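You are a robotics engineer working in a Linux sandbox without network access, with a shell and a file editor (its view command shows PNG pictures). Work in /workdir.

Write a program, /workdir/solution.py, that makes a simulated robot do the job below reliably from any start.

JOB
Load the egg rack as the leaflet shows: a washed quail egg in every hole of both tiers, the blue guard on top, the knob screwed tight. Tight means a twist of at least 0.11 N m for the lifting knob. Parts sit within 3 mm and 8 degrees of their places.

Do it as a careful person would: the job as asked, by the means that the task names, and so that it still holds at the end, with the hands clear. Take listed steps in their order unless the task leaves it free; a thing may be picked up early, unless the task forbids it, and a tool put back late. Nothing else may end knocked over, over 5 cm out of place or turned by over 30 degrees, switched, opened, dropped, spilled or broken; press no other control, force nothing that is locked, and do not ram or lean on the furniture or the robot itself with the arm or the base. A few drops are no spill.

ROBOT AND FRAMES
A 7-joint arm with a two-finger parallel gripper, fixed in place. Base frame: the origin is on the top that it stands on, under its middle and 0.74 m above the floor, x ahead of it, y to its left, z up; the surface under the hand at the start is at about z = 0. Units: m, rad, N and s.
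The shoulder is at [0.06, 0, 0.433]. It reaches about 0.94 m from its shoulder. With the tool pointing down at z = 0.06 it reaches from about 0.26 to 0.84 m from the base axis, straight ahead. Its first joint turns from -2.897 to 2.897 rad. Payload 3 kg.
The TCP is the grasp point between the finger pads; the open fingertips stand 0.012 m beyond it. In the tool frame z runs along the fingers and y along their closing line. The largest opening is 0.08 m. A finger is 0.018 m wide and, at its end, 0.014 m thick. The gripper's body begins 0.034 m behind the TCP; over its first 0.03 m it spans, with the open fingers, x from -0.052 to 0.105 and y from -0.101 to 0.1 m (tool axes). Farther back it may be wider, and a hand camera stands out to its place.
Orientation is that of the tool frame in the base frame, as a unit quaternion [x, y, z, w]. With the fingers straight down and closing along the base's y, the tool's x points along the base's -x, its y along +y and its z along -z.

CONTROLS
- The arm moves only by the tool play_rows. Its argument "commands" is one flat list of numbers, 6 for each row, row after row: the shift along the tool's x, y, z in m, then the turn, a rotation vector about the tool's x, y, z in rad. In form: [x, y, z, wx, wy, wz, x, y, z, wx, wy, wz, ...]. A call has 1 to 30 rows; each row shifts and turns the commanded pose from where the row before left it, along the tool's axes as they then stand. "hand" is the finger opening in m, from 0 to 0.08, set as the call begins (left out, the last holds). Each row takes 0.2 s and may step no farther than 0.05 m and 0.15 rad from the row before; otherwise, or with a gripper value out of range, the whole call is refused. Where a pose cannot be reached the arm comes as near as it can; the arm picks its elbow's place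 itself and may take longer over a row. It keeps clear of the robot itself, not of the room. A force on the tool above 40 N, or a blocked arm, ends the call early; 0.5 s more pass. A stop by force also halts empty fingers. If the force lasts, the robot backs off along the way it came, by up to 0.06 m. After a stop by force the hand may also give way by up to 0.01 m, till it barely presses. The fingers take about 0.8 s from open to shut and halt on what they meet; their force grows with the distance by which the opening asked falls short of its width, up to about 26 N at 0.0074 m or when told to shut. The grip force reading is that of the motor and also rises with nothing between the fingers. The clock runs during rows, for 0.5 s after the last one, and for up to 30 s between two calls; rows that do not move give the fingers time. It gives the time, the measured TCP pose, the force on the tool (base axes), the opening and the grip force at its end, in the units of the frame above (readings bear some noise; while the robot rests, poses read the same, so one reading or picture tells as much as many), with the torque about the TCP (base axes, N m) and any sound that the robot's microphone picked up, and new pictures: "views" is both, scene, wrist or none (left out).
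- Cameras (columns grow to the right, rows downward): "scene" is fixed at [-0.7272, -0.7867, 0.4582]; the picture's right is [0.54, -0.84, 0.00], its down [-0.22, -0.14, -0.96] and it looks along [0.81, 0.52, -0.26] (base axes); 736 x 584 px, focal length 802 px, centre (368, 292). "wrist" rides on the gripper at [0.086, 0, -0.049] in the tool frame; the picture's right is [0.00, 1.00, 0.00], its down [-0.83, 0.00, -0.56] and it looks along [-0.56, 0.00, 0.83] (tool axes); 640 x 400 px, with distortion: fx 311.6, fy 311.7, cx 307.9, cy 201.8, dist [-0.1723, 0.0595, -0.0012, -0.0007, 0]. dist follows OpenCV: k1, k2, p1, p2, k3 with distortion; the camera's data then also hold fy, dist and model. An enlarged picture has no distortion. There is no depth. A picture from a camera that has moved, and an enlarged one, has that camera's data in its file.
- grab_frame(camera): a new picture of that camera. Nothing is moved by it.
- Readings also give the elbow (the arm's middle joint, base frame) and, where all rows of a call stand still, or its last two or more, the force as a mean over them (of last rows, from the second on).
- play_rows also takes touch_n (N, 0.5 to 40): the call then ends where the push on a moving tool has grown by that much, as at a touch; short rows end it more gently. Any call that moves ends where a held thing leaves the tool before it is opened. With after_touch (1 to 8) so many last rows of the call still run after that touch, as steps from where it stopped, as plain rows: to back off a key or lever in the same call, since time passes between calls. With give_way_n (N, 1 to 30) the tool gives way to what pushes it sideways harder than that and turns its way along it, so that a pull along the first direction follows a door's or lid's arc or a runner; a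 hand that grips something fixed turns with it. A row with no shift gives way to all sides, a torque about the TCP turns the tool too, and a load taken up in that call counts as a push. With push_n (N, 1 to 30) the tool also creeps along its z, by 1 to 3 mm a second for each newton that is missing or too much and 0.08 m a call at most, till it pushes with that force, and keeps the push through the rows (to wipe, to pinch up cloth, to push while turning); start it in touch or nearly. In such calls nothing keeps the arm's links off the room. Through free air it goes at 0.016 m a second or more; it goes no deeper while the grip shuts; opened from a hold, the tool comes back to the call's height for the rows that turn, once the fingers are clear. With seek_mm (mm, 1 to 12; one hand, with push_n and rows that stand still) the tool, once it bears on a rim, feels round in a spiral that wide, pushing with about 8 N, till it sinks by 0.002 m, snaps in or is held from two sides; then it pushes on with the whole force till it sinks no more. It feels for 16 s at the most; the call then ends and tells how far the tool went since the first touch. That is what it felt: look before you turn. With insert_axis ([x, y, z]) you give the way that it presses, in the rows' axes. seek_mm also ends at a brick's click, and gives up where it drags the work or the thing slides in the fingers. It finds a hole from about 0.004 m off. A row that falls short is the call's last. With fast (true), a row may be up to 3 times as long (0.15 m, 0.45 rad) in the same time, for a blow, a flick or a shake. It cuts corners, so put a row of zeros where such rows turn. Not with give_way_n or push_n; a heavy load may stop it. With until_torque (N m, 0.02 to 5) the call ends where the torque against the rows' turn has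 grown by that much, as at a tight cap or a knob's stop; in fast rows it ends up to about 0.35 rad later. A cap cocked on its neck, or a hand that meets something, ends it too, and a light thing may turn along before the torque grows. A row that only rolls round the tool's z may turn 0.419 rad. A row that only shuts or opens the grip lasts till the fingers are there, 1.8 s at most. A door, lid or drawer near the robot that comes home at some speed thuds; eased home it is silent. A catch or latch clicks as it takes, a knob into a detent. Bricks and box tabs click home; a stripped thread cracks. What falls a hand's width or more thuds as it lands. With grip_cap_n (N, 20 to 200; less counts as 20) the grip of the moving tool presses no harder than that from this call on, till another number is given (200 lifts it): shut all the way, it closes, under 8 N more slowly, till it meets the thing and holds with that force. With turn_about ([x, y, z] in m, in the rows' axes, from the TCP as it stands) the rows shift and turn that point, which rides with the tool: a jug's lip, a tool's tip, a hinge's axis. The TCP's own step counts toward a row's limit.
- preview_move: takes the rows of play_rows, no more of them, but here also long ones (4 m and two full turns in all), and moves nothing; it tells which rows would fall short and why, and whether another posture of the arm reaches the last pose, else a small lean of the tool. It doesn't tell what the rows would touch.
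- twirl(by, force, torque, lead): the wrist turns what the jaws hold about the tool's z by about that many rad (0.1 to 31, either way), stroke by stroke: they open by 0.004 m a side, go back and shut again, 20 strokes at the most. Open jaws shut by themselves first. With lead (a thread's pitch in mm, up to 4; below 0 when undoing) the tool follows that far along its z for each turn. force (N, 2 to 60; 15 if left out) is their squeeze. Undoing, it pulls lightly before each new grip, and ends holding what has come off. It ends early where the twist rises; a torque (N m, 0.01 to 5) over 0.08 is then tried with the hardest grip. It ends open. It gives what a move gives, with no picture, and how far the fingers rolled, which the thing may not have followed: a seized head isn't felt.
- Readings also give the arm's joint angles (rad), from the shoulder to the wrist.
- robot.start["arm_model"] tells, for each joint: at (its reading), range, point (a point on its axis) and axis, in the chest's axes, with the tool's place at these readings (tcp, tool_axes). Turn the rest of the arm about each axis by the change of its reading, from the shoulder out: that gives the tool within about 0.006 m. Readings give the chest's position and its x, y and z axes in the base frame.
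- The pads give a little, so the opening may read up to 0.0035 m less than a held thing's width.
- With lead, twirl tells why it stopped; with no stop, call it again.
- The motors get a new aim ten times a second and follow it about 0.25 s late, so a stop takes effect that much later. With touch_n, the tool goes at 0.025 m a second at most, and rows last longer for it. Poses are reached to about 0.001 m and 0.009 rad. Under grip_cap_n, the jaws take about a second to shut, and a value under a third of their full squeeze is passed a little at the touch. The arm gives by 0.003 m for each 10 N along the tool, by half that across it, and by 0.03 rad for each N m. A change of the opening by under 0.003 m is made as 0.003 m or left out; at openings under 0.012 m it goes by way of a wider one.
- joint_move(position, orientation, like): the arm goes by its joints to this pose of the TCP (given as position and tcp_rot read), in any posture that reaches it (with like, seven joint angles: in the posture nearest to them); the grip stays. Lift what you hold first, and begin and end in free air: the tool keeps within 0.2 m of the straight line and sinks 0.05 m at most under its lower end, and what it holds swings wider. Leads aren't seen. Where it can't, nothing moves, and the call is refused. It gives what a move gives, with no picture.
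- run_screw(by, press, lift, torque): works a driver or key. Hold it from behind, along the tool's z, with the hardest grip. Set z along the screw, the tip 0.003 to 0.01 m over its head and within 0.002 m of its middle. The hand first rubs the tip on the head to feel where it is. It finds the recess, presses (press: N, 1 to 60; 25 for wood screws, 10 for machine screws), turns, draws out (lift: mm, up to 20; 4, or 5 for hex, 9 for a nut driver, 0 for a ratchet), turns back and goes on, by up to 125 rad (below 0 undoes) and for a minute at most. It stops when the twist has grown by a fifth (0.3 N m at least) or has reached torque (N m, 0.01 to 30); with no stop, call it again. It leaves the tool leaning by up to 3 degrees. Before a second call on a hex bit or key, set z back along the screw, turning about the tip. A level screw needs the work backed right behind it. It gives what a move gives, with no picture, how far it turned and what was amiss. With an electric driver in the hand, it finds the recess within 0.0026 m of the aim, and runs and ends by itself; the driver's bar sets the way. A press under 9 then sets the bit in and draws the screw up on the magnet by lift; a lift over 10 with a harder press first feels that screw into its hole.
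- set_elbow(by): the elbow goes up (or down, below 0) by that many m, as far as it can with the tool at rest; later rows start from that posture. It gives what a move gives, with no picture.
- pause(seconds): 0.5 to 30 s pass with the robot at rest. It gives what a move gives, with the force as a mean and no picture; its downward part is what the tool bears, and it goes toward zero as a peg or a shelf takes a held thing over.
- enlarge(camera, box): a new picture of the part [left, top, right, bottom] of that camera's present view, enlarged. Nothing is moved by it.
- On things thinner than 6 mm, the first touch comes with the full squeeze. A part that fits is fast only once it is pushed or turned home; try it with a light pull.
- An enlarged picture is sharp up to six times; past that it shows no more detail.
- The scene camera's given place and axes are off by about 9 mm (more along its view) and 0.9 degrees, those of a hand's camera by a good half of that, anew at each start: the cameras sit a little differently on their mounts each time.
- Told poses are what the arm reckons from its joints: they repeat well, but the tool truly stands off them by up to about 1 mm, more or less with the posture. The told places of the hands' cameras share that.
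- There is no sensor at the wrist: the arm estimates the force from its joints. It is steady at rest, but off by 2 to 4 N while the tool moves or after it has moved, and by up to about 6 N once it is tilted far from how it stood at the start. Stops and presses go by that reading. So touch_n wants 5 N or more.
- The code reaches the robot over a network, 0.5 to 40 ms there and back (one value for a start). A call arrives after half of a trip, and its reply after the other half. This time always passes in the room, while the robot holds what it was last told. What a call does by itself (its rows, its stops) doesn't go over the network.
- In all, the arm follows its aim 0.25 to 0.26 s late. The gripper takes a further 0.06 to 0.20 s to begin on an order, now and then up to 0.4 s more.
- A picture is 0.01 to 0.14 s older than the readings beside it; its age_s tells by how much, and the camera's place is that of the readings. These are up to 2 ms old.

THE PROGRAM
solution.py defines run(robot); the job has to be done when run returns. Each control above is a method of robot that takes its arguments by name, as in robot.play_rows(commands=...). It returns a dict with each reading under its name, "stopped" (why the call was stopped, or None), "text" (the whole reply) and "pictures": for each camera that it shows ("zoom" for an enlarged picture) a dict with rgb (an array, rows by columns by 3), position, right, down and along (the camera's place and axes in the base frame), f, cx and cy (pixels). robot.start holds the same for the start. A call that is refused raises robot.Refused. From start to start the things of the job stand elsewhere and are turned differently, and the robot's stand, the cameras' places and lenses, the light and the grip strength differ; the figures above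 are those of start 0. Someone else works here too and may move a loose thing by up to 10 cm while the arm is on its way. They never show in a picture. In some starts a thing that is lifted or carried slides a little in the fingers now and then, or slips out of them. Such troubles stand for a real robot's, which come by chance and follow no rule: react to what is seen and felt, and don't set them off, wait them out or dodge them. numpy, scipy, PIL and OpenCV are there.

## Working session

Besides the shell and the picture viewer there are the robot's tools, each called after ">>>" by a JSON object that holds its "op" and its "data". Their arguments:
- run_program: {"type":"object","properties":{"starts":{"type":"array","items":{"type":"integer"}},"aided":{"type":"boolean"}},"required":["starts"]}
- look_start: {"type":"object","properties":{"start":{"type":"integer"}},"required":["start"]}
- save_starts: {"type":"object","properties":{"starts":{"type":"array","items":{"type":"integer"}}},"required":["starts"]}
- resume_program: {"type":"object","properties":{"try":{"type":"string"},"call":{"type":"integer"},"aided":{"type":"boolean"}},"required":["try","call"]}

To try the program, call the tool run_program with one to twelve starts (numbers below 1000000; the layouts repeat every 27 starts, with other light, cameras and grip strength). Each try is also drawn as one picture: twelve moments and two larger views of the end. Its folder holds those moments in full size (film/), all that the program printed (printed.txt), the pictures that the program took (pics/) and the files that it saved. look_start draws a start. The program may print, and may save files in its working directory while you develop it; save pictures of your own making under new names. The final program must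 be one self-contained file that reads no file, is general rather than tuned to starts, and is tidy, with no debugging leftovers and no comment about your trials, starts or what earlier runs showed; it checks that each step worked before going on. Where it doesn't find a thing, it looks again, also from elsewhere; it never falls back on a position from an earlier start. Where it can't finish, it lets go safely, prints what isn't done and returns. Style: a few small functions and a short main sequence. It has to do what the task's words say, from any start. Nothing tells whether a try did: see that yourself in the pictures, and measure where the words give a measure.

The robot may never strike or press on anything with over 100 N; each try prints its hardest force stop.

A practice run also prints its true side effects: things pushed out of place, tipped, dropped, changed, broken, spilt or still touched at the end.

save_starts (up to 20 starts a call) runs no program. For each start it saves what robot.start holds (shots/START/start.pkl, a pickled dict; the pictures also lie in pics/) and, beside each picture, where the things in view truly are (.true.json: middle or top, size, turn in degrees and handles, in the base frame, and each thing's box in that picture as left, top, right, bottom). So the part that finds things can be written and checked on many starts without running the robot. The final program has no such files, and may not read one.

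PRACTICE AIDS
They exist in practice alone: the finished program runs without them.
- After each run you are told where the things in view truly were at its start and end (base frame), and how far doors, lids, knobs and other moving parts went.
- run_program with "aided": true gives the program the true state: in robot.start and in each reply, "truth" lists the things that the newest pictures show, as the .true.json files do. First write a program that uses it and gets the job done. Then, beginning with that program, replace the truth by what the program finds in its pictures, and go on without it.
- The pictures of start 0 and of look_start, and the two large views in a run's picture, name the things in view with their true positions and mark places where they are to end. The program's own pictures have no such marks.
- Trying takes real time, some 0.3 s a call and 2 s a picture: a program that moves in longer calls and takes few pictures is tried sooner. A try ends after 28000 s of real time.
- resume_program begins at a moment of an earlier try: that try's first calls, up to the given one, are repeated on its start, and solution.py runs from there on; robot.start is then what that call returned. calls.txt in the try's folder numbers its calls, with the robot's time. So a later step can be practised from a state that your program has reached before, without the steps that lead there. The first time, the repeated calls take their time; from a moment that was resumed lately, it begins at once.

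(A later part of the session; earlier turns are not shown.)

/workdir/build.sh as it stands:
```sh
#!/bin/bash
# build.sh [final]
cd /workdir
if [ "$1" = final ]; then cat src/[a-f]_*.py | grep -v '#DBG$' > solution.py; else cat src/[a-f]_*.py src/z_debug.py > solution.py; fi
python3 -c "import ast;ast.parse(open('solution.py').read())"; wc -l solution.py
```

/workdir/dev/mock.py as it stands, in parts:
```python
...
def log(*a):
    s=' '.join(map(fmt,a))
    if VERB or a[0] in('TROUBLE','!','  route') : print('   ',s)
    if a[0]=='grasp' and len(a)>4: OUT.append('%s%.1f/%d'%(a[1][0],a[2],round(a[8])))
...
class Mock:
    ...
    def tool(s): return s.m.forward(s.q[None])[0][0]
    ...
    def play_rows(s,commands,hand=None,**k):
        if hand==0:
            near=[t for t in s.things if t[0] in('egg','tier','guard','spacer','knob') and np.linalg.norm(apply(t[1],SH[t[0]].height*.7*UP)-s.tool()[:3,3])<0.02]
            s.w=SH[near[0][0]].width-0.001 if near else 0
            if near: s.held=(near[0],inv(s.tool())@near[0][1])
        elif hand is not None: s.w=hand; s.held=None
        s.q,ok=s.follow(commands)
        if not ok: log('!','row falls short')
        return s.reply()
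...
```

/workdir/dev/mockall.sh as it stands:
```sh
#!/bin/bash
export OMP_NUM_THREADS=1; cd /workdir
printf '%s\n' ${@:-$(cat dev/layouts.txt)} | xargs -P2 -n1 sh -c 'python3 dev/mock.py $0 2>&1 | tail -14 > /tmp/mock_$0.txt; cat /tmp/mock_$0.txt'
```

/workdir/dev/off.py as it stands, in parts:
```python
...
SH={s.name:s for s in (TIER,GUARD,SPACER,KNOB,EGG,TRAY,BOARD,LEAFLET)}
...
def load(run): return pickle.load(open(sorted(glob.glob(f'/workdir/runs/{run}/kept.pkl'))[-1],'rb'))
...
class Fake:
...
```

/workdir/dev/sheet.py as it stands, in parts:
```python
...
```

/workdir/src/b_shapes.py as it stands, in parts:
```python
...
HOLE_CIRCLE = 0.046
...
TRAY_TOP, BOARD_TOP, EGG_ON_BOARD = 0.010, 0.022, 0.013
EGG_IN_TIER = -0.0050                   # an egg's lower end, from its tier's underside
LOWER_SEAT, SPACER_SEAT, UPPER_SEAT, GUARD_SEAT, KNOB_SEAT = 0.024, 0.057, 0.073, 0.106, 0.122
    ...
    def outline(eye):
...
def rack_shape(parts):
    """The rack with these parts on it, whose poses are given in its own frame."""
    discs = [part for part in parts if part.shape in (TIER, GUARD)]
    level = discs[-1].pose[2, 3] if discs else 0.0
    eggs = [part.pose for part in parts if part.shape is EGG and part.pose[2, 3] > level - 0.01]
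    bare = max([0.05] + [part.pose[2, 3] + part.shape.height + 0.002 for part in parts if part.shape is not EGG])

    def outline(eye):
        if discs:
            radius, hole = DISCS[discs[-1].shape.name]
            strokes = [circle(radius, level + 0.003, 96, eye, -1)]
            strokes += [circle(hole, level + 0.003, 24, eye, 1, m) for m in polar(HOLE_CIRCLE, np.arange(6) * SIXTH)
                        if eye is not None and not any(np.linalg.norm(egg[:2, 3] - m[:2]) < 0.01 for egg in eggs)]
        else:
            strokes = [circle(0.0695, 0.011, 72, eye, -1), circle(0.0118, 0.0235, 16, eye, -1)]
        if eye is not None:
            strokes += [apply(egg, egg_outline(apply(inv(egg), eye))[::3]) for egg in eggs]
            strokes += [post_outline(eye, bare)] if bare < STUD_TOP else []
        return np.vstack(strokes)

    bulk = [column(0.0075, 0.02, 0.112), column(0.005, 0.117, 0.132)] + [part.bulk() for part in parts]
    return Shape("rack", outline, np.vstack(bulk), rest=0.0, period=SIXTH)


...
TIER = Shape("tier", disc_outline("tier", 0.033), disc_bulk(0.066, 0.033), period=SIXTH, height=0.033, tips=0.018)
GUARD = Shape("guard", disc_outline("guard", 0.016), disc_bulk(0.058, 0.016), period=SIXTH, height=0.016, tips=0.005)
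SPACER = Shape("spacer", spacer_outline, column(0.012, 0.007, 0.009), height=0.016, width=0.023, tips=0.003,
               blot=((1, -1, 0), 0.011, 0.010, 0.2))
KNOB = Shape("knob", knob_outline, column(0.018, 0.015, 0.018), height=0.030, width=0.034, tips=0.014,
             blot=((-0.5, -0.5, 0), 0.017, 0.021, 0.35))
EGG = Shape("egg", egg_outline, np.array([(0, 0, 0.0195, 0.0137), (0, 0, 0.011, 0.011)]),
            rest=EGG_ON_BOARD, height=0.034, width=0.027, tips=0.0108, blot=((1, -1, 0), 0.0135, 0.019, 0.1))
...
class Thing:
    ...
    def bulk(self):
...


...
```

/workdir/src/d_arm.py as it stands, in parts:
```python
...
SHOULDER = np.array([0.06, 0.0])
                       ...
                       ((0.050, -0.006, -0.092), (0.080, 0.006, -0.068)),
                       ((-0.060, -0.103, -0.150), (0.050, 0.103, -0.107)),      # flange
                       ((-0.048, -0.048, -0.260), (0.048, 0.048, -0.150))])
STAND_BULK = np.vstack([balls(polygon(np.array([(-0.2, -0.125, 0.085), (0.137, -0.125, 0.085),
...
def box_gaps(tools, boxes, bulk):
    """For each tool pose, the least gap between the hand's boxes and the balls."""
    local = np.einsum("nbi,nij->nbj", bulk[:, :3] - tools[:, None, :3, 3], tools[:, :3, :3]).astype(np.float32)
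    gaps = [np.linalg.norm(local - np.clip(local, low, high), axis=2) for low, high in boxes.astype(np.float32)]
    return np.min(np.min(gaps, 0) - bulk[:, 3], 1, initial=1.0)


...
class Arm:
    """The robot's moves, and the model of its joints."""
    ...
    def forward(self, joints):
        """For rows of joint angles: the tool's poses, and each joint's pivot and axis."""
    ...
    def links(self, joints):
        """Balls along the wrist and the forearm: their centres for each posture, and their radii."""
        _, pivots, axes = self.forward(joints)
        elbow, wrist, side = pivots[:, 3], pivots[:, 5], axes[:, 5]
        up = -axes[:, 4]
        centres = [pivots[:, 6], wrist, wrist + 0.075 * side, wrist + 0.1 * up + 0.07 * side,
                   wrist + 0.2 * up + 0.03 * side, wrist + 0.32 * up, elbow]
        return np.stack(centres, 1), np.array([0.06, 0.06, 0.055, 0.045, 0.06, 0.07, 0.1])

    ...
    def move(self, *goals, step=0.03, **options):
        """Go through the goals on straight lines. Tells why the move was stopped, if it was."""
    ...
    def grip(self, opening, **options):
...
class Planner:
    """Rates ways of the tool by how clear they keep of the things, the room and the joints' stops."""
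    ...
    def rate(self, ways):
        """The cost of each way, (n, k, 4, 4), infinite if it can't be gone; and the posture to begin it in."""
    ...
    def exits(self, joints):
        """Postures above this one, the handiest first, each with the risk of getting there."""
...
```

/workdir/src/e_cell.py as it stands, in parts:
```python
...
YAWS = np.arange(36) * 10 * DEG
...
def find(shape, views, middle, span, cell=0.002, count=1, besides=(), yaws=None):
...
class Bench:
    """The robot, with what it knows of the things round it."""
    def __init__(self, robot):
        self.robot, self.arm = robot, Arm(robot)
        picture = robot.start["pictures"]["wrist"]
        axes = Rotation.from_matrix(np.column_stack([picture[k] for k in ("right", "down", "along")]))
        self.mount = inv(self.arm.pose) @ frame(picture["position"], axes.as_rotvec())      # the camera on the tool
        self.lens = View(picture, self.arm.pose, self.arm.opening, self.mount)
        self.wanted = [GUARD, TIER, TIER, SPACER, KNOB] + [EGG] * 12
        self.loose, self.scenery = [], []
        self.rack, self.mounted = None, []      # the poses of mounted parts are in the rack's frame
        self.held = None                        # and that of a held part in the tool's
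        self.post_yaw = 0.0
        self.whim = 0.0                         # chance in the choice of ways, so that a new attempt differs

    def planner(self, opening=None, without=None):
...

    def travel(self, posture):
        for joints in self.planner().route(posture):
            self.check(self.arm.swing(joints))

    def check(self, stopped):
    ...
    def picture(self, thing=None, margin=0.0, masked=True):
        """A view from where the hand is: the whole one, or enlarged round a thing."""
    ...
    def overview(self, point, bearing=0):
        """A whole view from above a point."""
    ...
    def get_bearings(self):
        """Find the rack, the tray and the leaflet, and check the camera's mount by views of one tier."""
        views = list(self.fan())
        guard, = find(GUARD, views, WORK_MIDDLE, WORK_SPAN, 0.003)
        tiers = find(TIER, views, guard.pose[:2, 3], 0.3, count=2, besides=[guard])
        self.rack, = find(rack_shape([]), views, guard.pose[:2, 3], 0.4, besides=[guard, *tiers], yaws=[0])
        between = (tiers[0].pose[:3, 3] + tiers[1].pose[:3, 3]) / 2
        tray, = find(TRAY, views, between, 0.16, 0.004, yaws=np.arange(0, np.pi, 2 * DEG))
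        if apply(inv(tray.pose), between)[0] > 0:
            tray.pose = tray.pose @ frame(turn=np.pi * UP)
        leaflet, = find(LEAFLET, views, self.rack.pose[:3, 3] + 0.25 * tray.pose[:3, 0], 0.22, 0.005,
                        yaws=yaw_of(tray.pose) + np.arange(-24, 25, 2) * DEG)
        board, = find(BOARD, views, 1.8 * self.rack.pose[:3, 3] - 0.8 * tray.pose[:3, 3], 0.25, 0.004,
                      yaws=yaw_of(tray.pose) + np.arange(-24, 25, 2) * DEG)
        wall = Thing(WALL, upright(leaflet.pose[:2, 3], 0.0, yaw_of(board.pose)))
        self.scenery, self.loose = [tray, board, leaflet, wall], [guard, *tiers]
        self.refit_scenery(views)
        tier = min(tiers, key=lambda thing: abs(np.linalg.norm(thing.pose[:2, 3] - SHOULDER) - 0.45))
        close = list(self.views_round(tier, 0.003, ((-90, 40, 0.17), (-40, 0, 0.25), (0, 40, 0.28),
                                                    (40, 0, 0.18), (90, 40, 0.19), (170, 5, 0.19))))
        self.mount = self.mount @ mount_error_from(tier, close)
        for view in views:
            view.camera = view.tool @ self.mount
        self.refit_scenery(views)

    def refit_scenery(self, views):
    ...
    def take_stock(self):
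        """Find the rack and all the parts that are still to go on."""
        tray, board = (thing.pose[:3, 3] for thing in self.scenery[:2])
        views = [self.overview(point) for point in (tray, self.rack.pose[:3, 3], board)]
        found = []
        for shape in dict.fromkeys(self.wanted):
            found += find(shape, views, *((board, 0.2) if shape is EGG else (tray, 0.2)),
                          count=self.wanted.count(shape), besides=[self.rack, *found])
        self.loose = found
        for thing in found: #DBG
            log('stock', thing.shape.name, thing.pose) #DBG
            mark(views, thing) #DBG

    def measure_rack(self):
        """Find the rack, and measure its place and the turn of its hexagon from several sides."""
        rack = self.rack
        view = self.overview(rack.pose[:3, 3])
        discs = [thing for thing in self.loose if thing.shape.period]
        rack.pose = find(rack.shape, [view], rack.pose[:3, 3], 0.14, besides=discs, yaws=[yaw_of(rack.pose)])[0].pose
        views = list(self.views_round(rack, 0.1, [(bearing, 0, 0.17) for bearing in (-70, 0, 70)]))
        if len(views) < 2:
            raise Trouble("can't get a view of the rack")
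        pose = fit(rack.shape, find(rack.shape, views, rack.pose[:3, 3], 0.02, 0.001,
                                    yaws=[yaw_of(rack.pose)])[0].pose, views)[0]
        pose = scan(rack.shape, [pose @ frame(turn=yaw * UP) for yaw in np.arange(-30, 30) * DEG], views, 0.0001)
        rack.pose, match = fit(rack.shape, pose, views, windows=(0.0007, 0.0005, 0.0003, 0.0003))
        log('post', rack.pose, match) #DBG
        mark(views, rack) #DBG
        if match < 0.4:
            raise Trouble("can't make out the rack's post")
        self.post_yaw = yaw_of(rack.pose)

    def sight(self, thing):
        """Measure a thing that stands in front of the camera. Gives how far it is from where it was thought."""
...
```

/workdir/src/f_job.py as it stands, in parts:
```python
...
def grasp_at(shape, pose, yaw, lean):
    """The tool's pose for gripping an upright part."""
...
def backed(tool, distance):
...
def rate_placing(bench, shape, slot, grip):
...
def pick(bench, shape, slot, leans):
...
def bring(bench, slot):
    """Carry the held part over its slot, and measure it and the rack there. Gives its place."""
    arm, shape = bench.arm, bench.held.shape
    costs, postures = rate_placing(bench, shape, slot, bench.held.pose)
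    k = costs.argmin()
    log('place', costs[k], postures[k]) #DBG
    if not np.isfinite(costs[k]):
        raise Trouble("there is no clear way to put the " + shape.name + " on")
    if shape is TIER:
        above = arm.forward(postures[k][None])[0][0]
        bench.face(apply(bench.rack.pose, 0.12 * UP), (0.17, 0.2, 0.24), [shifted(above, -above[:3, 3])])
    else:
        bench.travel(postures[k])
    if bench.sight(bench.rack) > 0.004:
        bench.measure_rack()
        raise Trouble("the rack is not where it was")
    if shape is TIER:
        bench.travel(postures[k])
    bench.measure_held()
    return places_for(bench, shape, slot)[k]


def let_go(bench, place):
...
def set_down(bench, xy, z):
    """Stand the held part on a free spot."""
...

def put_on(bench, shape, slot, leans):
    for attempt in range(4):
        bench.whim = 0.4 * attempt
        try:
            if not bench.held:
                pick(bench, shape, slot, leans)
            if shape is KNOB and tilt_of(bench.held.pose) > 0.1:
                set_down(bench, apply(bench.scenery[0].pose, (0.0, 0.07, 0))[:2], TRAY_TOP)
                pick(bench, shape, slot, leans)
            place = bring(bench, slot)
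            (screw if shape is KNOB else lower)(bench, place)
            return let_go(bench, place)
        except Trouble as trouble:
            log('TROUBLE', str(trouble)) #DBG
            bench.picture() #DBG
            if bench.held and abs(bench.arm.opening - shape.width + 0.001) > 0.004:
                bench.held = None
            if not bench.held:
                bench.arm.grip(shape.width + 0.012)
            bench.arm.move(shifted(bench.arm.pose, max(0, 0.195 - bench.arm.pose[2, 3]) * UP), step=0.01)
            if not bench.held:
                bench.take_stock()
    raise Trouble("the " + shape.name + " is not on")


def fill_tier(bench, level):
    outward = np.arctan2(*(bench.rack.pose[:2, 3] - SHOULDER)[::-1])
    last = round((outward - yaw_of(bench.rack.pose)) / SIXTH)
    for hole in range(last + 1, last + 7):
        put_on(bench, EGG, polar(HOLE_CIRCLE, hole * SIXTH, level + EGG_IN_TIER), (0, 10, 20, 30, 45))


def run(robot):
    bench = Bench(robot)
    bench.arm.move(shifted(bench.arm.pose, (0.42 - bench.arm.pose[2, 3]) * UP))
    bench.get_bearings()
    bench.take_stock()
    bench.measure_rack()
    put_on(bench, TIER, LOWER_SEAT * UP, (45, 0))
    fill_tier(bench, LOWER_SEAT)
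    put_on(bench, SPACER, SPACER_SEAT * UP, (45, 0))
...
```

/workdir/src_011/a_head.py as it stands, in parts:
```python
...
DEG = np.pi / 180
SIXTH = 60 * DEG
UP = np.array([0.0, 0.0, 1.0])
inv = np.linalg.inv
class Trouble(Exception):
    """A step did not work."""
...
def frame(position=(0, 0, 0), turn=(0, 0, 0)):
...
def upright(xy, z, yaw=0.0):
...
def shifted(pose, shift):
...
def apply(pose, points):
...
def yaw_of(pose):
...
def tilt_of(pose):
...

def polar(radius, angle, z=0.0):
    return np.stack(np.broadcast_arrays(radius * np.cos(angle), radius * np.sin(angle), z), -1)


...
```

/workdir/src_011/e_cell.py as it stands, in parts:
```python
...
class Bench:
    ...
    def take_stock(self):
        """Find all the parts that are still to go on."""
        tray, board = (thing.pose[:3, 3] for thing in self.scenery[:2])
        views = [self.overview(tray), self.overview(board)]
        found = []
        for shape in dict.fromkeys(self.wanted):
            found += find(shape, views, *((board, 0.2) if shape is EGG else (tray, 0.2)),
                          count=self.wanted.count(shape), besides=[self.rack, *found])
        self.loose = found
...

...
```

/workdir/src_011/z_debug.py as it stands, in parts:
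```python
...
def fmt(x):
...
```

```bash
cd /workdir && python3 - <<'E'
def sub(f,a,b):
    s=open(f).read(); assert s.count(a)==1,(f,a,s.count(a)); open(f,'w').write(s.replace(a,b))
sub('src/b_shapes.py','''rest=0.0, period=SIXTH)''','''rest=0.0, period=SIXTH, width=0.011, tips=0.099)''')
sub('src/a_head.py','''def polar(''','''def polar(''')
sub('src/e_cell.py','''    def travel(self, posture):''','''    def room_at(self, xy):
        """The distance from a point of the top to the tray, the egg board and the loose parts."""
        gaps = [np.linalg.norm(thing.bulk()[:, :2] - xy, axis=1).min() - 0.015 for thing in self.loose]
        for thing in self.scenery[:2]:
            half = abs(thing.shape.outline(None)).max((0, 1))[:2]
            gaps.append(np.linalg.norm(np.maximum(0, abs(apply(inv(thing.pose), (*xy, 0))[:2]) - half)))
        return min(gaps)

    def travel(self, posture):''')
sub('src/f_job.py','''def put_on(''','''def make_room(bench, home):
    """Stand the rack a little farther out, if it is too near for the arm to get round it."""
    arm, rack = bench.arm, bench.rack
    here = rack.pose[:2, 3]
    if np.linalg.norm(here - SHOULDER) > 0.32:
        return
    needed = min(0.08, bench.room_at(here) - 0.002)
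    spots = [xy for xy in home + polar(np.array([[0.02], [0.04]]), YAWS).reshape(-1, 3)[:, :2]
             if all(bench.room_at(point) > needed for point in np.linspace(here, xy, 5))]
    spot = max([here] + spots, key=lambda xy: min(np.linalg.norm(xy - SHOULDER), 0.345) - 0.2 * np.linalg.norm(xy - home))
    shift, ways = np.r_[spot - here, 0], []
    leans = np.repeat([0, 20, 40], 6) * DEG
    for lean, yaw in zip(leans, yaw_of(rack.pose) + np.arange(18) * SIXTH):
        grasp = grasp_at(rack.shape, rack.pose, yaw, lean)
        ways.append([backed(grasp, 0.06), grasp, shifted(grasp, 0.005 * UP), shifted(grasp, 0.005 * UP + shift),
                     shifted(grasp, shift), backed(shifted(grasp, shift), 0.06)])
    costs, postures = bench.planner(0.035, without=rack).rate(ways)
    k = np.argmin(costs + leans)
    log('room', here * 1000, spot * 1000, costs[k], leans[k] / DEG, postures[k]) #DBG
    if not np.isfinite(costs[k]):
        raise Trouble("there is no clear way to take the rack")
    bench.travel(postures[k])
    if bench.sight(rack) > 0.003:
        raise Trouble("the rack is not where it was")
    bench.check(arm.move(ways[k][1], step=0.005, touch_n=10, hand=0.035))
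    arm.grip(0.0, grip_cap_n=200)
    log('  gripped', arm.opening * 1000, arm.force) #DBG
    bench.check(arm.move(*ways[k][2:4], step=0.005))
    log('  carried', arm.opening * 1000, arm.force) #DBG
    arm.move(ways[k][4], step=0.002)
    arm.grip(0.035)
    rack.pose = shifted(rack.pose, shift)
    bench.check(arm.move(ways[k][5], step=0.015))
    bench.measure_rack()


def put_on(''')
sub('src/f_job.py','''    bench.measure_rack()
    put_on(''','''    home = bench.rack.pose[:2, 3].copy()
    bench.measure_rack()
    make_room(bench, home)
    put_on(''')
sub('dev/mock.py','''            s.w=SH[near[0][0]].width-0.001 if near else 0''','''            near=near or [t for t in s.things if t[0]=='rack' and np.linalg.norm(apply(t[1],0.105*UP)-s.tool()[:3,3])<0.02]
            s.w=(0.01 if near[0][0]=='rack' else SH[near[0][0]].width-0.001) if near else 0''')
sub('dev/mock.py',"'  route')","'  route','room')")
E
echo 011_start0 011_start1 011_start2 011_start5 011_start6 011_start7 009_start3 009_start20 > dev/layouts.txt; dev/mockall.sh
```

```text
    room [330.50 -95.50] [368.09 -109.18] 0.20 20.00 [-0.27 0.08 -0.02 2.78 -0.17 0.62 -0.14]
      route 1.00
      route 1.08
011_start0 calls 573 34s t1.8/45 e2.2/30 e2.4/20 e2.3/20 e2.3/20 e2.1/20 e2.5/20 s2.6/45 t1.4/45 e1.5/10 e2.0/20 e2.2/10 e1.9/10 e1.5/10 e2.5/0 g1.1/0 k1.0/0
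    room [341.50 137.50] [381.50 137.50] 0.08 20.00 [0.57 0.12 -0.04 2.72 -0.28 0.62 -0.25]
011_start1 calls 565 35s t1.8/45 e2.2/30 e2.4/30 e2.6/20 e2.4/30 e2.2/30 e2.9/20 s4.9/0 t1.2/45 e1.6/10 e1.6/10 e2.3/20 e2.4/10 e2.0/10 e1.7/10 g1.2/0 k0.7/0
    room [341.50 -134.50] [361.50 -169.14] 0.08 20.00 [-0.36 0.13 -0.03 2.71 -0.21 0.64 -0.19]
011_start5 calls 560 32s t1.8/45 e2.2/30 e2.3/20 e2.3/20 e2.2/20 e2.6/20 e2.5/20 s2.6/45 t1.0/45 e1.6/20 e1.8/20 e2.1/10 e1.6/10 e1.8/10 e1.9/10 g1.0/0 k0.6/0
    room [322.50 121.50] [360.09 135.18] 0.21 20.00 [0.55 0.08 -0.03 2.80 -0.31 0.60 -0.25]
011_start2 calls 568 34s t1.8/45 e2.2/20 e2.3/30 e2.5/20 e2.4/30 e2.3/30 e2.6/20 s3.8/0 t1.0/45 e1.7/10 e1.9/10 e2.9/20 e2.2/20 e2.5/10 e1.7/10 g1.1/0 k0.7/0
    TROUBLE there is no clear way to take the egg
    TROUBLE there is no clear way to take the egg
    TROUBLE there is no clear way to take the egg
 File "/workdir/src/f_job.py", line 245, in run
    fill_tier(bench, LOWER_SEAT)
    ~~~~~~~~~^^^^^^^^^^^^^^^^^^^
  File "/workdir/src/f_job.py", line 233, in fill_tier
    put_on(bench, EGG, polar(HOLE_CIRCLE, hole * SIXTH, level + EGG_IN_TIER), (0, 10, 20, 30, 45))
    ~~~~~~^^^^^^^^^^^^^^^^^^^^^^^^^^^^^^^^^^^^^^^^^^^^^^^^^^^^^^^^^^^^^^^^^^^^^^^^^^^^^^^^^^^^^^^^
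  File "/workdir/src/f_job.py", line 226, in put_on
    raise Trouble("the " + shape.name + " is not on")
Trouble: the egg is not on

011_start7 calls 312 18s t1.8/45 e2.5/20 e2.3/30 e2.5/20 e2.4/30 e2.4/20
      route 1.16
011_start6 calls 533 32s t1.8/45 e2.2/30 e2.3/30 e2.5/20 e2.4/20 e2.3/30 e2.5/20 s2.5/45 t1.0/45 e1.6/20 e2.0/30 e2.4/20 e2.2/20 e2.0/10 e1.7/10 g1.1/0 k0.7/0
009_start3 calls 546 31s t1.8/45 e2.2/30 e2.4/20 e2.6/20 e2.2/30 e2.4/30 e2.8/20 s2.5/45 t1.1/45 e1.9/10 e1.6/10 e1.8/10 e1.7/20 e1.9/30 e3.7/30 g0.7/0 k1.9/40 k0.2/0
    room [308.50 121.50] [343.14 141.50] 0.26 20.00 [0.57 0.05 -0.03 2.83 -0.30 0.59 -0.23]
009_start20 calls 559 31s t1.8/45 e2.2/30 e2.4/30 e2.6/20 e2.4/20 e2.2/30 e2.6/20 s2.9/45 t1.0/45 e1.6/10 e1.7/10 e2.4/20 e2.3/20 e1.9/10 e2.4/0 g1.3/0 k1.0/0
```

```bash
cd /workdir && grep -E "rack|leaflet" runs/011_start7/log.txt | head -5; cat > /tmp/t.py <<'E'
src=open('/workdir/dev/mock.py').read().split('for r in sys.argv')[0]; exec(src)
R=Mock('011_start7'); OUT=[]; b=Bench(R); b.get_bearings(); b.take_stock()
b.loose=[t for t in b.loose if t.shape is not TIER]
print(fmt(b.rack.pose),[fmt(t.pose) for t in b.scenery])
az=np.arctan2(*(b.rack.pose[:2,3]-SHOULDER)[::-1])
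for r in (0.32,0.345):
  for nb in (0,1,2):
    for off in (0,60,120,180,240,300):
        b.rack.pose=upright(SHOULDER+polar(r,az)[:2],0,az+off*DEG)
        b.mounted=[Thing(TIER,frame(LOWER_SEAT*UP))]+[Thing(EGG,frame(polar(HOLE_CIRCLE,s*SIXTH,0.019))) for s in (-1,1)[:nb]]; b.rack.shape=rack_shape(b.mounted)
        out=[]
        for lean in (-20,10,20,30,45):
            c,p=rate_placing(b,EGG,polar(HOLE_CIRCLE,0,0.019),inv(grasp_at(EGG,np.eye(4),0,lean*DEG)))
            out.append('%d:%.1f'%(lean,c.min())+('(%.1f)'%p[c.argmin()][4] if np.isfinite(c.min()) else ''))
        print(r,nb,off,' '.join(out))
E
python3 /tmp/t.py
```

```text
 17   search rack 0.55 (348.5 111.5 0.0 y0.0 t0.0)
 17   search leaflet 0.60 (500.3 134.8 0.0 y-0.0 t0.0)
 17 scenery leaflet (496.9 132.7 0.0 y-0.2 t0.0) 0.51 pic 0,1,2,3,4
 40 scenery leaflet (494.9 140.0 0.0 y-0.0 t0.0) 0.54 pic 0,1,2,3,4
    raise Trouble("can't make out the rack's post")
(348.5 111.5 0.0 y0.0 t0.0) ['(315.4 -152.9 0.0 y-2.6 t0.0)', '(270.3 349.4 0.0 y-0.5 t0.0)', '(494.9 140.0 0.0 y0.0 t0.0)', '(494.9 140.0 0.0 y-0.5 t0.0)']
0.32 0 0 -20:2.5(-0.2) 10:inf 20:1.7(0.2) 30:2.2(-0.8) 45:1.9(-0.9)
0.32 0 60 -20:1.3(0.7) 10:inf 20:1.3(-0.0) 30:0.9(-0.0) 45:0.8(-0.5)
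0.32 0 120 -20:1.5(0.8) 10:inf 20:1.3(-0.7) 30:0.8(-0.7) 45:0.8(-0.9)
0.32 0 180 -20:1.5(2.7) 10:inf 20:1.5(-1.9) 30:1.2(-2.5) 45:1.1(1.3)
0.32 0 240 -20:1.3(1.5) 10:inf 20:1.4(0.7) 30:0.9(0.7) 45:0.6(1.5)
0.32 0 300 -20:1.6(0.6) 10:inf 20:1.3(0.0) 30:1.4(0.1) 45:1.3(1.8)
0.32 1 0 -20:2.5(-0.2) 10:inf 20:1.7(0.3) 30:2.2(-0.8) 45:1.9(-0.9)
0.32 1 60 -20:1.4(-0.0) 10:inf 20:1.4(-1.2) 30:1.0(-0.3) 45:0.8(-0.9)
0.32 1 120 -20:1.6(2.6) 10:inf 20:1.5(-2.5) 30:1.3(-2.2) 45:1.3(-0.3)
0.32 1 180 -20:1.5(1.9) 10:inf 20:1.5(1.9) 30:1.2(-2.5) 45:1.1(1.3)
0.32 1 240 -20:1.4(0.7) 10:inf 20:1.4(0.7) 30:0.9(0.7) 45:0.8(1.0)
0.32 1 300 -20:2.3(0.7) 10:inf 20:1.3(0.0) 30:1.4(0.1) 45:1.5(2.0)
0.32 2 0 -20:2.5(-0.2) 10:inf 20:1.7(0.3) 30:2.2(-0.8) 45:2.1(-0.9)
0.32 2 60 -20:2.0(-0.3) 10:inf 20:1.7(-0.2) 30:1.3(-0.2) 45:1.5(-0.9)
0.32 2 120 -20:2.0(0.7) 10:inf 20:1.8(-0.9) 30:1.4(-1.0) 45:1.3(-0.3)
0.32 2 180 -20:2.2(2.1) 10:inf 20:1.9(2.4) 30:1.6(-1.5) 45:1.6(1.3)
0.32 2 240 -20:2.1(1.9) 10:inf 20:1.8(1.0) 30:1.4(1.0) 45:1.4(1.0)
0.32 2 300 -20:2.3(0.7) 10:inf 20:1.7(0.2) 30:1.5(0.2) 45:1.5(2.0)
0.345 0 0 -20:inf 10:inf 20:1.7(0.2) 30:inf 45:inf
0.345 0 60 -20:1.4(0.1) 10:inf 20:1.4(-1.1) 30:1.0(-0.2) 45:0.8(-0.9)
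0.345 0 120 -20:1.3(0.3) 10:inf 20:1.3(-0.6) 30:0.8(-0.6) 45:0.8(-0.9)
0.345 0 180 -20:1.4(-2.3) 10:inf 20:1.5(-1.8) 30:1.0(-1.9) 45:1.1(1.3)
0.345 0 240 -20:1.3(1.4) 10:inf 20:1.4(0.7) 30:1.2(1.0) 45:0.7(1.5)
0.345 0 300 -20:inf 10:inf 20:1.5(0.1) 30:inf 45:1.6(2.0)
0.345 1 0 -20:inf 10:inf 20:1.9(0.2) 30:inf 45:inf
0.345 1 60 -20:1.4(0.1) 10:inf 20:1.4(-1.1) 30:1.0(-0.2) 45:0.8(-0.9)
0.345 1 120 -20:1.6(-2.1) 10:inf 20:1.5(-2.5) 30:1.3(-2.2) 45:0.9(-2.2)
0.345 1 180 -20:1.5(1.9) 10:inf 20:1.5(1.9) 30:1.1(2.0) 45:1.1(1.3)
0.345 1 240 -20:1.4(0.7) 10:inf 20:1.4(0.7) 30:1.2(1.0) 45:1.0(1.3)
0.345 1 300 -20:inf 10:inf 20:1.5(0.1) 30:inf 45:1.6(2.0)
0.345 2 0 -20:inf 10:inf 20:1.9(0.2) 30:inf 45:inf
0.345 2 60 -20:2.0(-0.3) 10:inf 20:1.8(-0.8) 30:1.4(-0.9) 45:1.5(-0.9)
0.345 2 120 -20:2.0(0.2) 10:inf 20:1.8(-0.9) 30:1.4(-0.9) 45:1.3(-0.3)
0.345 2 180 -20:2.2(2.6) 10:inf 20:1.9(2.3) 30:1.6(2.4) 45:1.4(-1.2)
0.345 2 240 -20:2.1(1.8) 10:inf 20:1.8(0.9) 30:1.4(1.0) 45:1.6(2.2)
0.345 2 300 -20:inf 10:inf 20:1.7(0.2) 30:inf 45:1.6(2.0)
```

```bash
cd /workdir && python3 - <<'E'
def sub(f,a,b):
    s=open(f).read(); assert s.count(a)==1,(f,a,s.count(a)); open(f,'w').write(s.replace(a,b))
sub('src/d_arm.py',"centres = [pivots[:, 6], wrist,","centres = [pivots[:, 6] - 0.1 * axes[:, 6], wrist,")
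sub('src/d_arm.py',"""                       ((-0.060, -0.103, -0.150), (0.050, 0.103, -0.107)),      # flange
""","""                       ((-0.045, -0.045, -0.107), (0.045, 0.045, -0.098)),      # flange
                       ((-0.060, -0.103, -0.150), (0.050, 0.103, -0.107)),
""")
E
sed -i 's/for r in (0.32,0.345):/for r in (0.27,0.30,0.345):/; s/for nb in (0,1,2):/for nb in (0,2):/; s/(0,60,120,180,240,300)/(0,60,150,180)/; s/(-20,10,20,30,45)/(0,5,10,15,20,30,45)/' /tmp/t.py; python3 /tmp/t.py; ls runs/011_start2/film | head -20; python3 -c "
from PIL import Image; print(Image.open('/workdir/runs/011_start2/film.png').size)"
```

```text
(348.5 111.5 0.0 y0.0 t0.0) ['(315.4 -152.9 0.0 y-2.6 t0.0)', '(270.3 349.4 0.0 y-0.5 t0.0)', '(494.9 140.0 0.0 y0.0 t0.0)', '(494.9 140.0 0.0 y-0.5 t0.0)']
0.27 0 0 0:1.8(0.0) 5:1.3(-0.3) 10:0.9(-0.3) 15:0.8(0.4) 20:0.6(0.5) 30:0.6(0.5) 45:0.8(-0.6)
0.27 0 60 0:inf 5:1.6(-0.1) 10:1.2(-0.1) 15:0.7(-0.0) 20:0.6(-0.0) 30:0.5(-0.0) 45:0.3(-0.5)
0.27 0 150 0:inf 5:2.3(2.0) 10:1.8(-2.3) 15:2.3(-2.8) 20:inf 30:inf 45:1.7(-0.7)
0.27 0 180 0:2.2(2.5) 5:2.2(2.5) 10:1.7(2.6) 15:2.1(2.1) 20:2.0(2.2) 30:1.7(-2.4) 45:1.7(-2.5)
0.27 2 0 0:1.9(0.0) 5:1.5(-0.2) 10:1.3(-0.2) 15:1.2(-0.3) 20:1.2(-0.3) 30:1.1(0.9) 45:1.1(-0.9)
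0.27 2 60 0:inf 5:1.8(-0.2) 10:1.5(-0.2) 15:1.3(0.1) 20:1.2(-0.2) 30:1.0(0.2) 45:1.1(-0.2)
0.27 2 150 0:inf 5:2.7(2.0) 10:1.9(-2.3) 15:2.3(-2.8) 20:inf 30:inf 45:1.7(-0.7)
0.27 2 180 0:2.2(2.5) 5:2.7(2.5) 10:2.2(-2.2) 15:2.1(2.1) 20:2.0(2.2) 30:1.7(-2.4) 45:1.8(-2.5)
0.3 0 0 0:1.6(0.0) 5:1.2(-0.2) 10:0.9(-0.3) 15:0.7(0.4) 20:0.7(0.5) 30:1.0(-0.5) 45:0.8(-0.9)
0.3 0 60 0:1.7(-0.0) 5:1.2(-0.1) 10:0.9(-0.1) 15:0.6(-0.0) 20:0.5(-0.0) 30:0.5(-0.0) 45:0.3(-0.5)
0.3 0 150 0:inf 5:2.6(2.3) 10:1.8(-2.5) 15:1.4(-2.6) 20:1.4(-1.2) 30:1.3(-0.9) 45:1.0(-0.7)
0.3 0 180 0:inf 5:2.0(2.5) 10:1.6(1.8) 15:1.3(-2.5) 20:1.2(-2.5) 30:1.1(-2.4) 45:1.3(1.3)
0.3 2 0 0:1.6(0.0) 5:1.4(-0.2) 10:1.2(-0.1) 15:1.2(-0.2) 20:1.2(-0.3) 30:1.1(-0.7) 45:1.1(-0.9)
0.3 2 60 0:1.8(-0.0) 5:1.4(-0.1) 10:1.3(-0.2) 15:1.2(0.1) 20:1.2(-0.2) 30:1.0(0.2) 45:1.2(-0.9)
0.3 2 150 0:inf 5:2.7(2.3) 10:2.3(-1.6) 15:1.9(2.6) 20:1.9(2.3) 30:1.3(-0.9) 45:1.1(-0.7)
0.3 2 180 0:inf 5:2.3(2.4) 10:2.2(2.5) 15:2.0(-2.5) 20:1.8(-2.4) 30:1.8(-2.0) 45:1.5(1.3)
0.345 0 0 0:1.4(0.0) 5:1.1(0.2) 10:0.9(0.2) 15:1.0(0.2) 20:1.4(0.2) 30:inf 45:inf
0.345 0 60 0:1.4(-0.0) 5:1.1(-0.1) 10:0.9(-0.1) 15:0.6(-0.0) 20:0.7(-0.0) 30:0.8(-1.3) 45:0.5(-0.9)
0.345 0 150 0:2.0(-0.0) 5:1.8(-1.0) 10:1.5(-1.1) 15:1.0(-1.1) 20:0.8(-1.2) 30:0.7(-1.2) 45:0.9(-0.7)
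0.345 0 180 0:1.6(1.3) 5:1.7(2.5) 10:1.5(1.5) 15:1.2(-1.7) 20:1.0(-1.8) 30:0.9(-1.9) 45:1.0(1.3)
0.345 2 0 0:1.5(0.0) 5:1.3(0.1) 10:1.2(0.1) 15:1.2(0.2) 20:1.5(0.2) 30:inf 45:inf
0.345 2 60 0:1.5(-0.0) 5:1.3(-0.1) 10:1.2(-0.1) 15:1.1(0.1) 20:1.3(-0.2) 30:1.1(0.2) 45:1.2(-0.9)
0.345 2 150 0:2.1(-0.0) 5:2.0(-1.1) 10:1.9(-1.2) 15:1.5(-1.0) 20:1.6(-1.5) 30:1.1(-0.8) 45:1.1(-0.7)
0.345 2 180 0:2.0(1.3) 5:1.9(2.4) 10:2.2(2.4) 15:1.7(-1.5) 20:1.6(-2.5) 30:1.3(-1.5) 45:1.2(1.3)
00_0s.png
01_34s.png
02_56s.png
03_92s.png
04_118s.png
05_155s.png
06_197s.png
07_245s.png
08_306s.png
09_425s.png
10_526s.png
11_621s.png
(1280, 1000)
```

```bash
cd /workdir && python3 - <<'E'
def sub(f,a,b):
    s=open(f).read(); assert s.count(a)==1,(f,a,s.count(a)); open(f,'w').write(s.replace(a,b))
C='src/e_cell.py'
sub(C,"- 0.015 for thing in self.loose]","- 0.015\n                for thing in [*self.loose, self.scenery[2]]]")
sub(C,'''        self.refit_scenery(views)

    def refit''','''        self.refit_scenery(views)
        self.spot_rack(views)
        self.rack_home = self.rack.pose[:2, 3]

    def spot_rack(self, views):
        rack, discs = self.rack, [thing for thing in self.loose if thing.shape.period]
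        rack.pose = find(rack.shape, views, rack.pose[:3, 3], 0.14, besides=discs, yaws=[yaw_of(rack.pose)])[0].pose

    def refit''')
sub(C,'''        view = self.overview(rack.pose[:3, 3])
        discs = [thing for thing in self.loose if thing.shape.period]
        rack.pose = find(rack.shape, [view], rack.pose[:3, 3], 0.14, besides=discs, yaws=[yaw_of(rack.pose)])[0].pose
''','''        self.spot_rack([self.overview(rack.pose[:3, 3])])
''')
sub(C,'''        """Find the rack and all the parts that are still to go on."""''','''        """Find all the parts that are still to go on."""''')
sub(C,"self.post_yaw = 0.0\n","self.rack_home, self.post_yaw = None, 0.0\n")
s=open('src/f_job.py').read()
s=s.replace("def make_room(bench, home):","def make_room(bench):").replace('''    arm, rack = bench.arm, bench.rack
    here = rack.pose[:2, 3]
    if np.linalg.norm(here - SHOULDER) > 0.32:''','''    bench.measure_rack()
    arm, rack = bench.arm, bench.rack
    here, home = rack.pose[:2, 3], bench.rack_home
    if np.linalg.norm(here - SHOULDER) > 0.305:''').replace("0.345) - 0.2","0.33) - 0.2")
i=s.index('def put_on(')
s=s[:i]+'''def put_on(bench, shape, slot, leans):
    if not bench.held:
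        pick(bench, shape, slot, leans)
    if shape is KNOB and tilt_of(bench.held.pose) > 0.1:
        set_down(bench, apply(bench.scenery[0].pose, (0.0, 0.07, 0))[:2], TRAY_TOP)
        pick(bench, shape, slot, leans)
    place = bring(bench, slot)
    (screw if shape is KNOB else lower)(bench, place)
    let_go(bench, place)


def recover(bench):
    """Get clear of the work, and look again."""
    arm = bench.arm
    bench.picture() #DBG
    if bench.held and arm.opening < bench.held.shape.width - 0.008:
        bench.held = None
    if not bench.held:
        arm.grip(max(0.035, arm.opening + 0.006))
    arm.move(shifted(arm.pose, max(0, 0.195 - arm.pose[2, 3]) * UP), step=0.01)
    if not bench.held:
        bench.take_stock()


def persist(bench, step, *arguments):
    for attempt in range(5):
        bench.whim = 0.3 * attempt
        try:
            if attempt:
                recover(bench)
            return step(bench, *arguments)
        except Trouble as trouble:
            log('TROUBLE', str(trouble)) #DBG
            last = trouble
    raise last


def fill_tier(bench, level, leans):
    outward = np.arctan2(*(bench.rack.pose[:2, 3] - SHOULDER)[::-1])
    nearest = round((outward - yaw_of(bench.rack.pose)) / SIXTH) + 3
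    for hole in nearest + np.array([0, 1, -1, 2, -2, 3]):
        persist(bench, put_on, EGG, polar(HOLE_CIRCLE, hole * SIXTH, level + EGG_IN_TIER), leans)


def run(robot):
    bench = Bench(robot)
    bench.arm.move(shifted(bench.arm.pose, (0.42 - bench.arm.pose[2, 3]) * UP))
    bench.get_bearings()
    bench.take_stock()
    persist(bench, make_room)
    persist(bench, put_on, TIER, LOWER_SEAT * UP, (45, 0))
    fill_tier(bench, LOWER_SEAT, (10, 20, 30, 45))
    persist(bench, put_on, SPACER, SPACER_SEAT * UP, (45, 0))
    persist(bench, put_on, TIER, UPPER_SEAT * UP, (45, 0))
    fill_tier(bench, UPPER_SEAT, (0, 10, 20, 30, 45))
    persist(bench, put_on, GUARD, GUARD_SEAT * UP, (0,))
    persist(bench, put_on, KNOB, KNOB_SEAT * UP, (0, 40))
    bench.overview(bench.rack.pose[:3, 3])


'''
open('src/f_job.py','w').write(s)
E
dev/mockall.sh; ./build.sh
```

```text
      route 1.59
      route 1.06
011_start1 calls 541 32s t0.8/45 e1.6/10 e1.5/20 e1.3/10 e0.9/10 e0.9/10 e1.3/10 s4.8/0 t0.7/45 e2.1/20 e2.1/20 e1.9/10 e1.8/10 e1.7/10 e1.5/10 g1.5/0 k0.8/0
    room [330.50 -95.50] [368.09 -109.18] 0.20 20.00 [-0.27 0.08 -0.02 2.78 -0.17 0.62 -0.14]
      route 1.33
      route 1.32
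    TROUBLE there is no clear way for the arm
    ! row falls short
011_start0 calls 576 32s t0.8/45 e1.6/10 e1.1/10 e1.3/20 e0.9/10 e0.9/10 e1.3/10 s1.3/45 t0.9/45 e1.6/0 e1.5/20 e1.5/20 e1.9/20 e1.5/10 e1.2/10 e2.0/0 g1.0/0 k1.0/0
    room [322.50 121.50] [360.09 135.18] 0.21 20.00 [0.55 0.08 -0.03 2.80 -0.31 0.60 -0.25]
    TROUBLE there is no clear way for the arm
011_start2 calls 556 29s t0.8/45 e1.5/20 e1.4/20 e1.0/10 e0.9/10 e1.0/10 e1.3/10 s2.8/45 t0.5/45 e1.8/20 e1.8/20 e2.2/10 e1.5/10 e2.1/10 e1.9/10 g1.1/0 k0.7/0
      route 1.41
    TROUBLE there is no clear way for the arm
    ! row falls short
011_start5 calls 549 30s t0.8/45 e1.7/20 e1.1/20 e1.5/20 e1.0/10 e0.9/10 e1.3/10 s1.3/45 t0.5/45 e1.8/0 e1.5/20 e1.7/30 e2.3/20 e1.2/10 e1.6/10 e2.2/10 g1.3/0 k0.7/0
011_start6 calls 525 29s t0.8/45 e1.6/20 e1.4/20 e1.2/20 e1.0/10 e1.0/10 e1.6/10 s1.2/45 t0.5/45 e2.0/20 e2.1/30 e1.9/10 e1.7/10 e1.7/10 e1.6/0 g1.1/0 k0.7/0
    TROUBLE there is no clear way for the arm
      route 1.05
      route 1.02
      route 1.34
011_start7 calls 547 31s t0.8/45 e1.6/20 e1.6/20 e1.2/20 e1.0/10 e1.0/10 e1.3/10 s3.7/0 t0.6/45 e2.0/20 e2.0/20 e1.8/20 e1.5/10 e1.5/10 e1.4/10 g1.4/0 k0.8/0
009_start3 calls 544 29s t0.9/45 e1.1/10 e1.0/10 e1.1/10 e1.1/20 e1.1/10 e1.5/10 s1.3/45 t0.6/45 e1.5/10 e1.4/0 e1.8/0 e1.9/30 e1.8/30 e3.2/30 g0.5/0 k1.8/40 k0.2/0
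    room [308.50 121.50] [343.14 141.50] 0.26 20.00 [0.57 0.05 -0.03 2.83 -0.30 0.59 -0.23]
    TROUBLE there is no clear way for the arm
    TROUBLE there is no clear way for the arm
    TROUBLE there is no clear way for the arm
    TROUBLE there is no clear way for the arm
009_start20 calls 568 35s t0.8/45 e1.6/10 e1.6/20 e1.2/10 e1.0/20 e0.9/10 e1.2/10 s1.7/45 t0.5/45 e2.0/20 e2.1/20 e1.6/10 e1.5/10 e1.5/10 e2.0/0 g1.3/0 k1.0/0
1231 solution.py
```

```bash
cd /workdir && rm -f /tmp/route_*; cat > dev/mock_extra.py <<'E'
_route=Planner.route
def route(self,goal):
    try: r=_route(self,goal); bad=False
    except Trouble: bad=True
    pickle.dump((bad,self.arm.joints,goal,self.boxes,self.small,self.room,self.load),open('/tmp/route_%s_%d.pkl'%(sys.argv[1],R.calls),'wb'))
    if bad: raise Trouble('no way')
    return r
Planner.route=route
E
dev/mockall.sh > /dev/null; rm dev/mock_extra.py; cat > /tmp/t.py <<'E'
exec(open('/workdir/dev/off.py').read())
arm=Arm(Fake(load('011_start0')['start']))
for f in sorted(glob.glob('/tmp/route_*.pkl')):
    bad,a,goal,boxes,small,room,ld=pickle.load(open(f,'rb'))
    if not bad: continue
    P=Planner(arm,[],0.03,ld,0); P.boxes,P.small,P.room=boxes,small,room; arm.joints=a
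    print(f[11:],a,fmt(arm.forward(a[None])[0][0]),'->',goal,fmt(arm.forward(goal[None])[0][0]),ld is not None)
    U,D=P.exits(a),P.exits(goal)
    print('   ',[(round(arm.forward(p[None])[0][0][2,3],2),round(r,1)) for p,r in U],[(round(arm.forward(p[None])[0][0][2,3],2),round(r,1)) for p,r in D])
E
python3 /tmp/t.py | sed 's/np.float64//g; s/np.float32//g'; ls /tmp/route_* | wc -l
```

```text
009_start20_104.pkl [-0.41  0.46 -0.35  2.48 -0.11  0.97 -0.25] (242.4 -241.7 122.8 y154.9 t45.0) -> [ 0.77  0.51 -0.02  1.93 -0.2   1.47 -0.2 ] (424.7 284.2 221.3 y-120.1 t45.0) True
    [((0.19), (0.2)), ((0.23), (0.2)), ((0.28), (0.2)), ((0.2), (0.2)), ((0.35), (0.2)), ((0.45), (0.2)), ((0.14), (0.2)), ((0.12), (0.2))] [((0.22), (0.0)), ((0.23), (0.2)), ((0.28), (0.7)), ((0.22), (9.3)), ((0.35), (32.9)), ((0.22), (0.0)), ((0.22), (0.0))]
011_start0_365.pkl [ 0.95  0.42 -0.95  2.87  1.5   0.34  1.86] (322.1 -109.2 135.3 y-10.0 t0.0) -> [ 0.26  0.36 -0.01  2.59 -0.06  0.54 -0.04] (405.3 84.6 113.3 y-160.0 t20.0) False
    [((0.14), (0.7)), ((0.14), (0.7))] [((0.19), (0.1)), ((0.23), (0.1)), ((0.28), (0.1)), ((0.2), (0.1)), ((0.35), (0.1)), ((0.45), (0.1)), ((0.14), (0.1)), ((0.11), (0.1))]
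011_start2_101.pkl [-0.59  0.41 -0.14  2.54 -0.12  0.97 -0.11] (247.7 -203.9 123.1 y150.0 t45.0) -> [ 0.75  0.53 -0.03  1.9  -0.22  1.47 -0.22] (441.1 277.2 221.6 y-120.0 t45.0) True
    [((0.19), (0.2)), ((0.23), (0.2)), ((0.28), (0.2)), ((0.2), (0.2)), ((0.35), (0.2)), ((0.45), (0.2)), ((0.14), (0.2)), ((0.12), (0.2))] [((0.22), (0.1)), ((0.23), (0.5)), ((0.28), (4.3)), ((0.22), (62.3)), ((0.35), (230.2)), ((0.22), (0.1)), ((0.22), (0.1))]
011_start2_104.pkl [-0.61  0.18 -0.13  2.58 -0.14  1.16 -0.1 ] (247.7 -203.9 195.2 y150.0 t45.0) -> [ 0.75  0.53 -0.03  1.9  -0.22  1.47 -0.22] (441.1 277.2 221.6 y-120.0 t45.0) True
    [((0.2), (0.0)), ((0.23), (0.0)), ((0.28), (0.0)), ((0.2), (0.0)), ((0.35), (0.0)), ((0.45), (0.0)), ((0.2), (0.0)), ((0.2), (0.0))] [((0.22), (0.1)), ((0.23), (0.5)), ((0.28), (4.3)), ((0.22), (62.3)), ((0.35), (230.2)), ((0.22), (0.1)), ((0.22), (0.1))]
011_start5_339.pkl [ 0.65  0.31 -0.78  2.9   1.49  0.22  1.72] (295.5 -134.7 135.4 y-10.0 t0.1) -> [ 0.19  0.31 -0.02  2.71 -0.12  0.47 -0.06] (370.5 49.2 113.4 y-160.0 t20.0) False
    [((0.19), (2.0)), ((0.14), (0.7)), ((0.14), (0.7))] [((0.19), (0.1)), ((0.23), (0.1)), ((0.28), (0.1)), ((0.2), (0.1)), ((0.35), (0.1)), ((0.45), (0.1)), ((0.14), (0.1)), ((0.11), (0.1))]
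011_start7_80.pkl [-0.67  0.44 -0.12  2.47 -0.1   1.01 -0.11] (249.1 -230.2 123.0 y144.9 t45.0) -> [ 0.73  0.47 -0.03  2.   -0.23  1.43 -0.22] (429.7 253.2 221.7 y-120.1 t45.0) True
    [((0.19), (0.1)), ((0.23), (0.1)), ((0.28), (0.1)), ((0.2), (0.1)), ((0.35), (0.1)), ((0.45), (0.1)), ((0.14), (0.1)), ((0.12), (0.1))] [((0.22), (0.1)), ((0.23), (1.7)), ((0.28), (17.6)), ((0.22), (264.8)), ((0.35), (998.1)), ((0.45), (948.8)), ((0.22), (0.1)), ((0.22), (0.1))]
468
```

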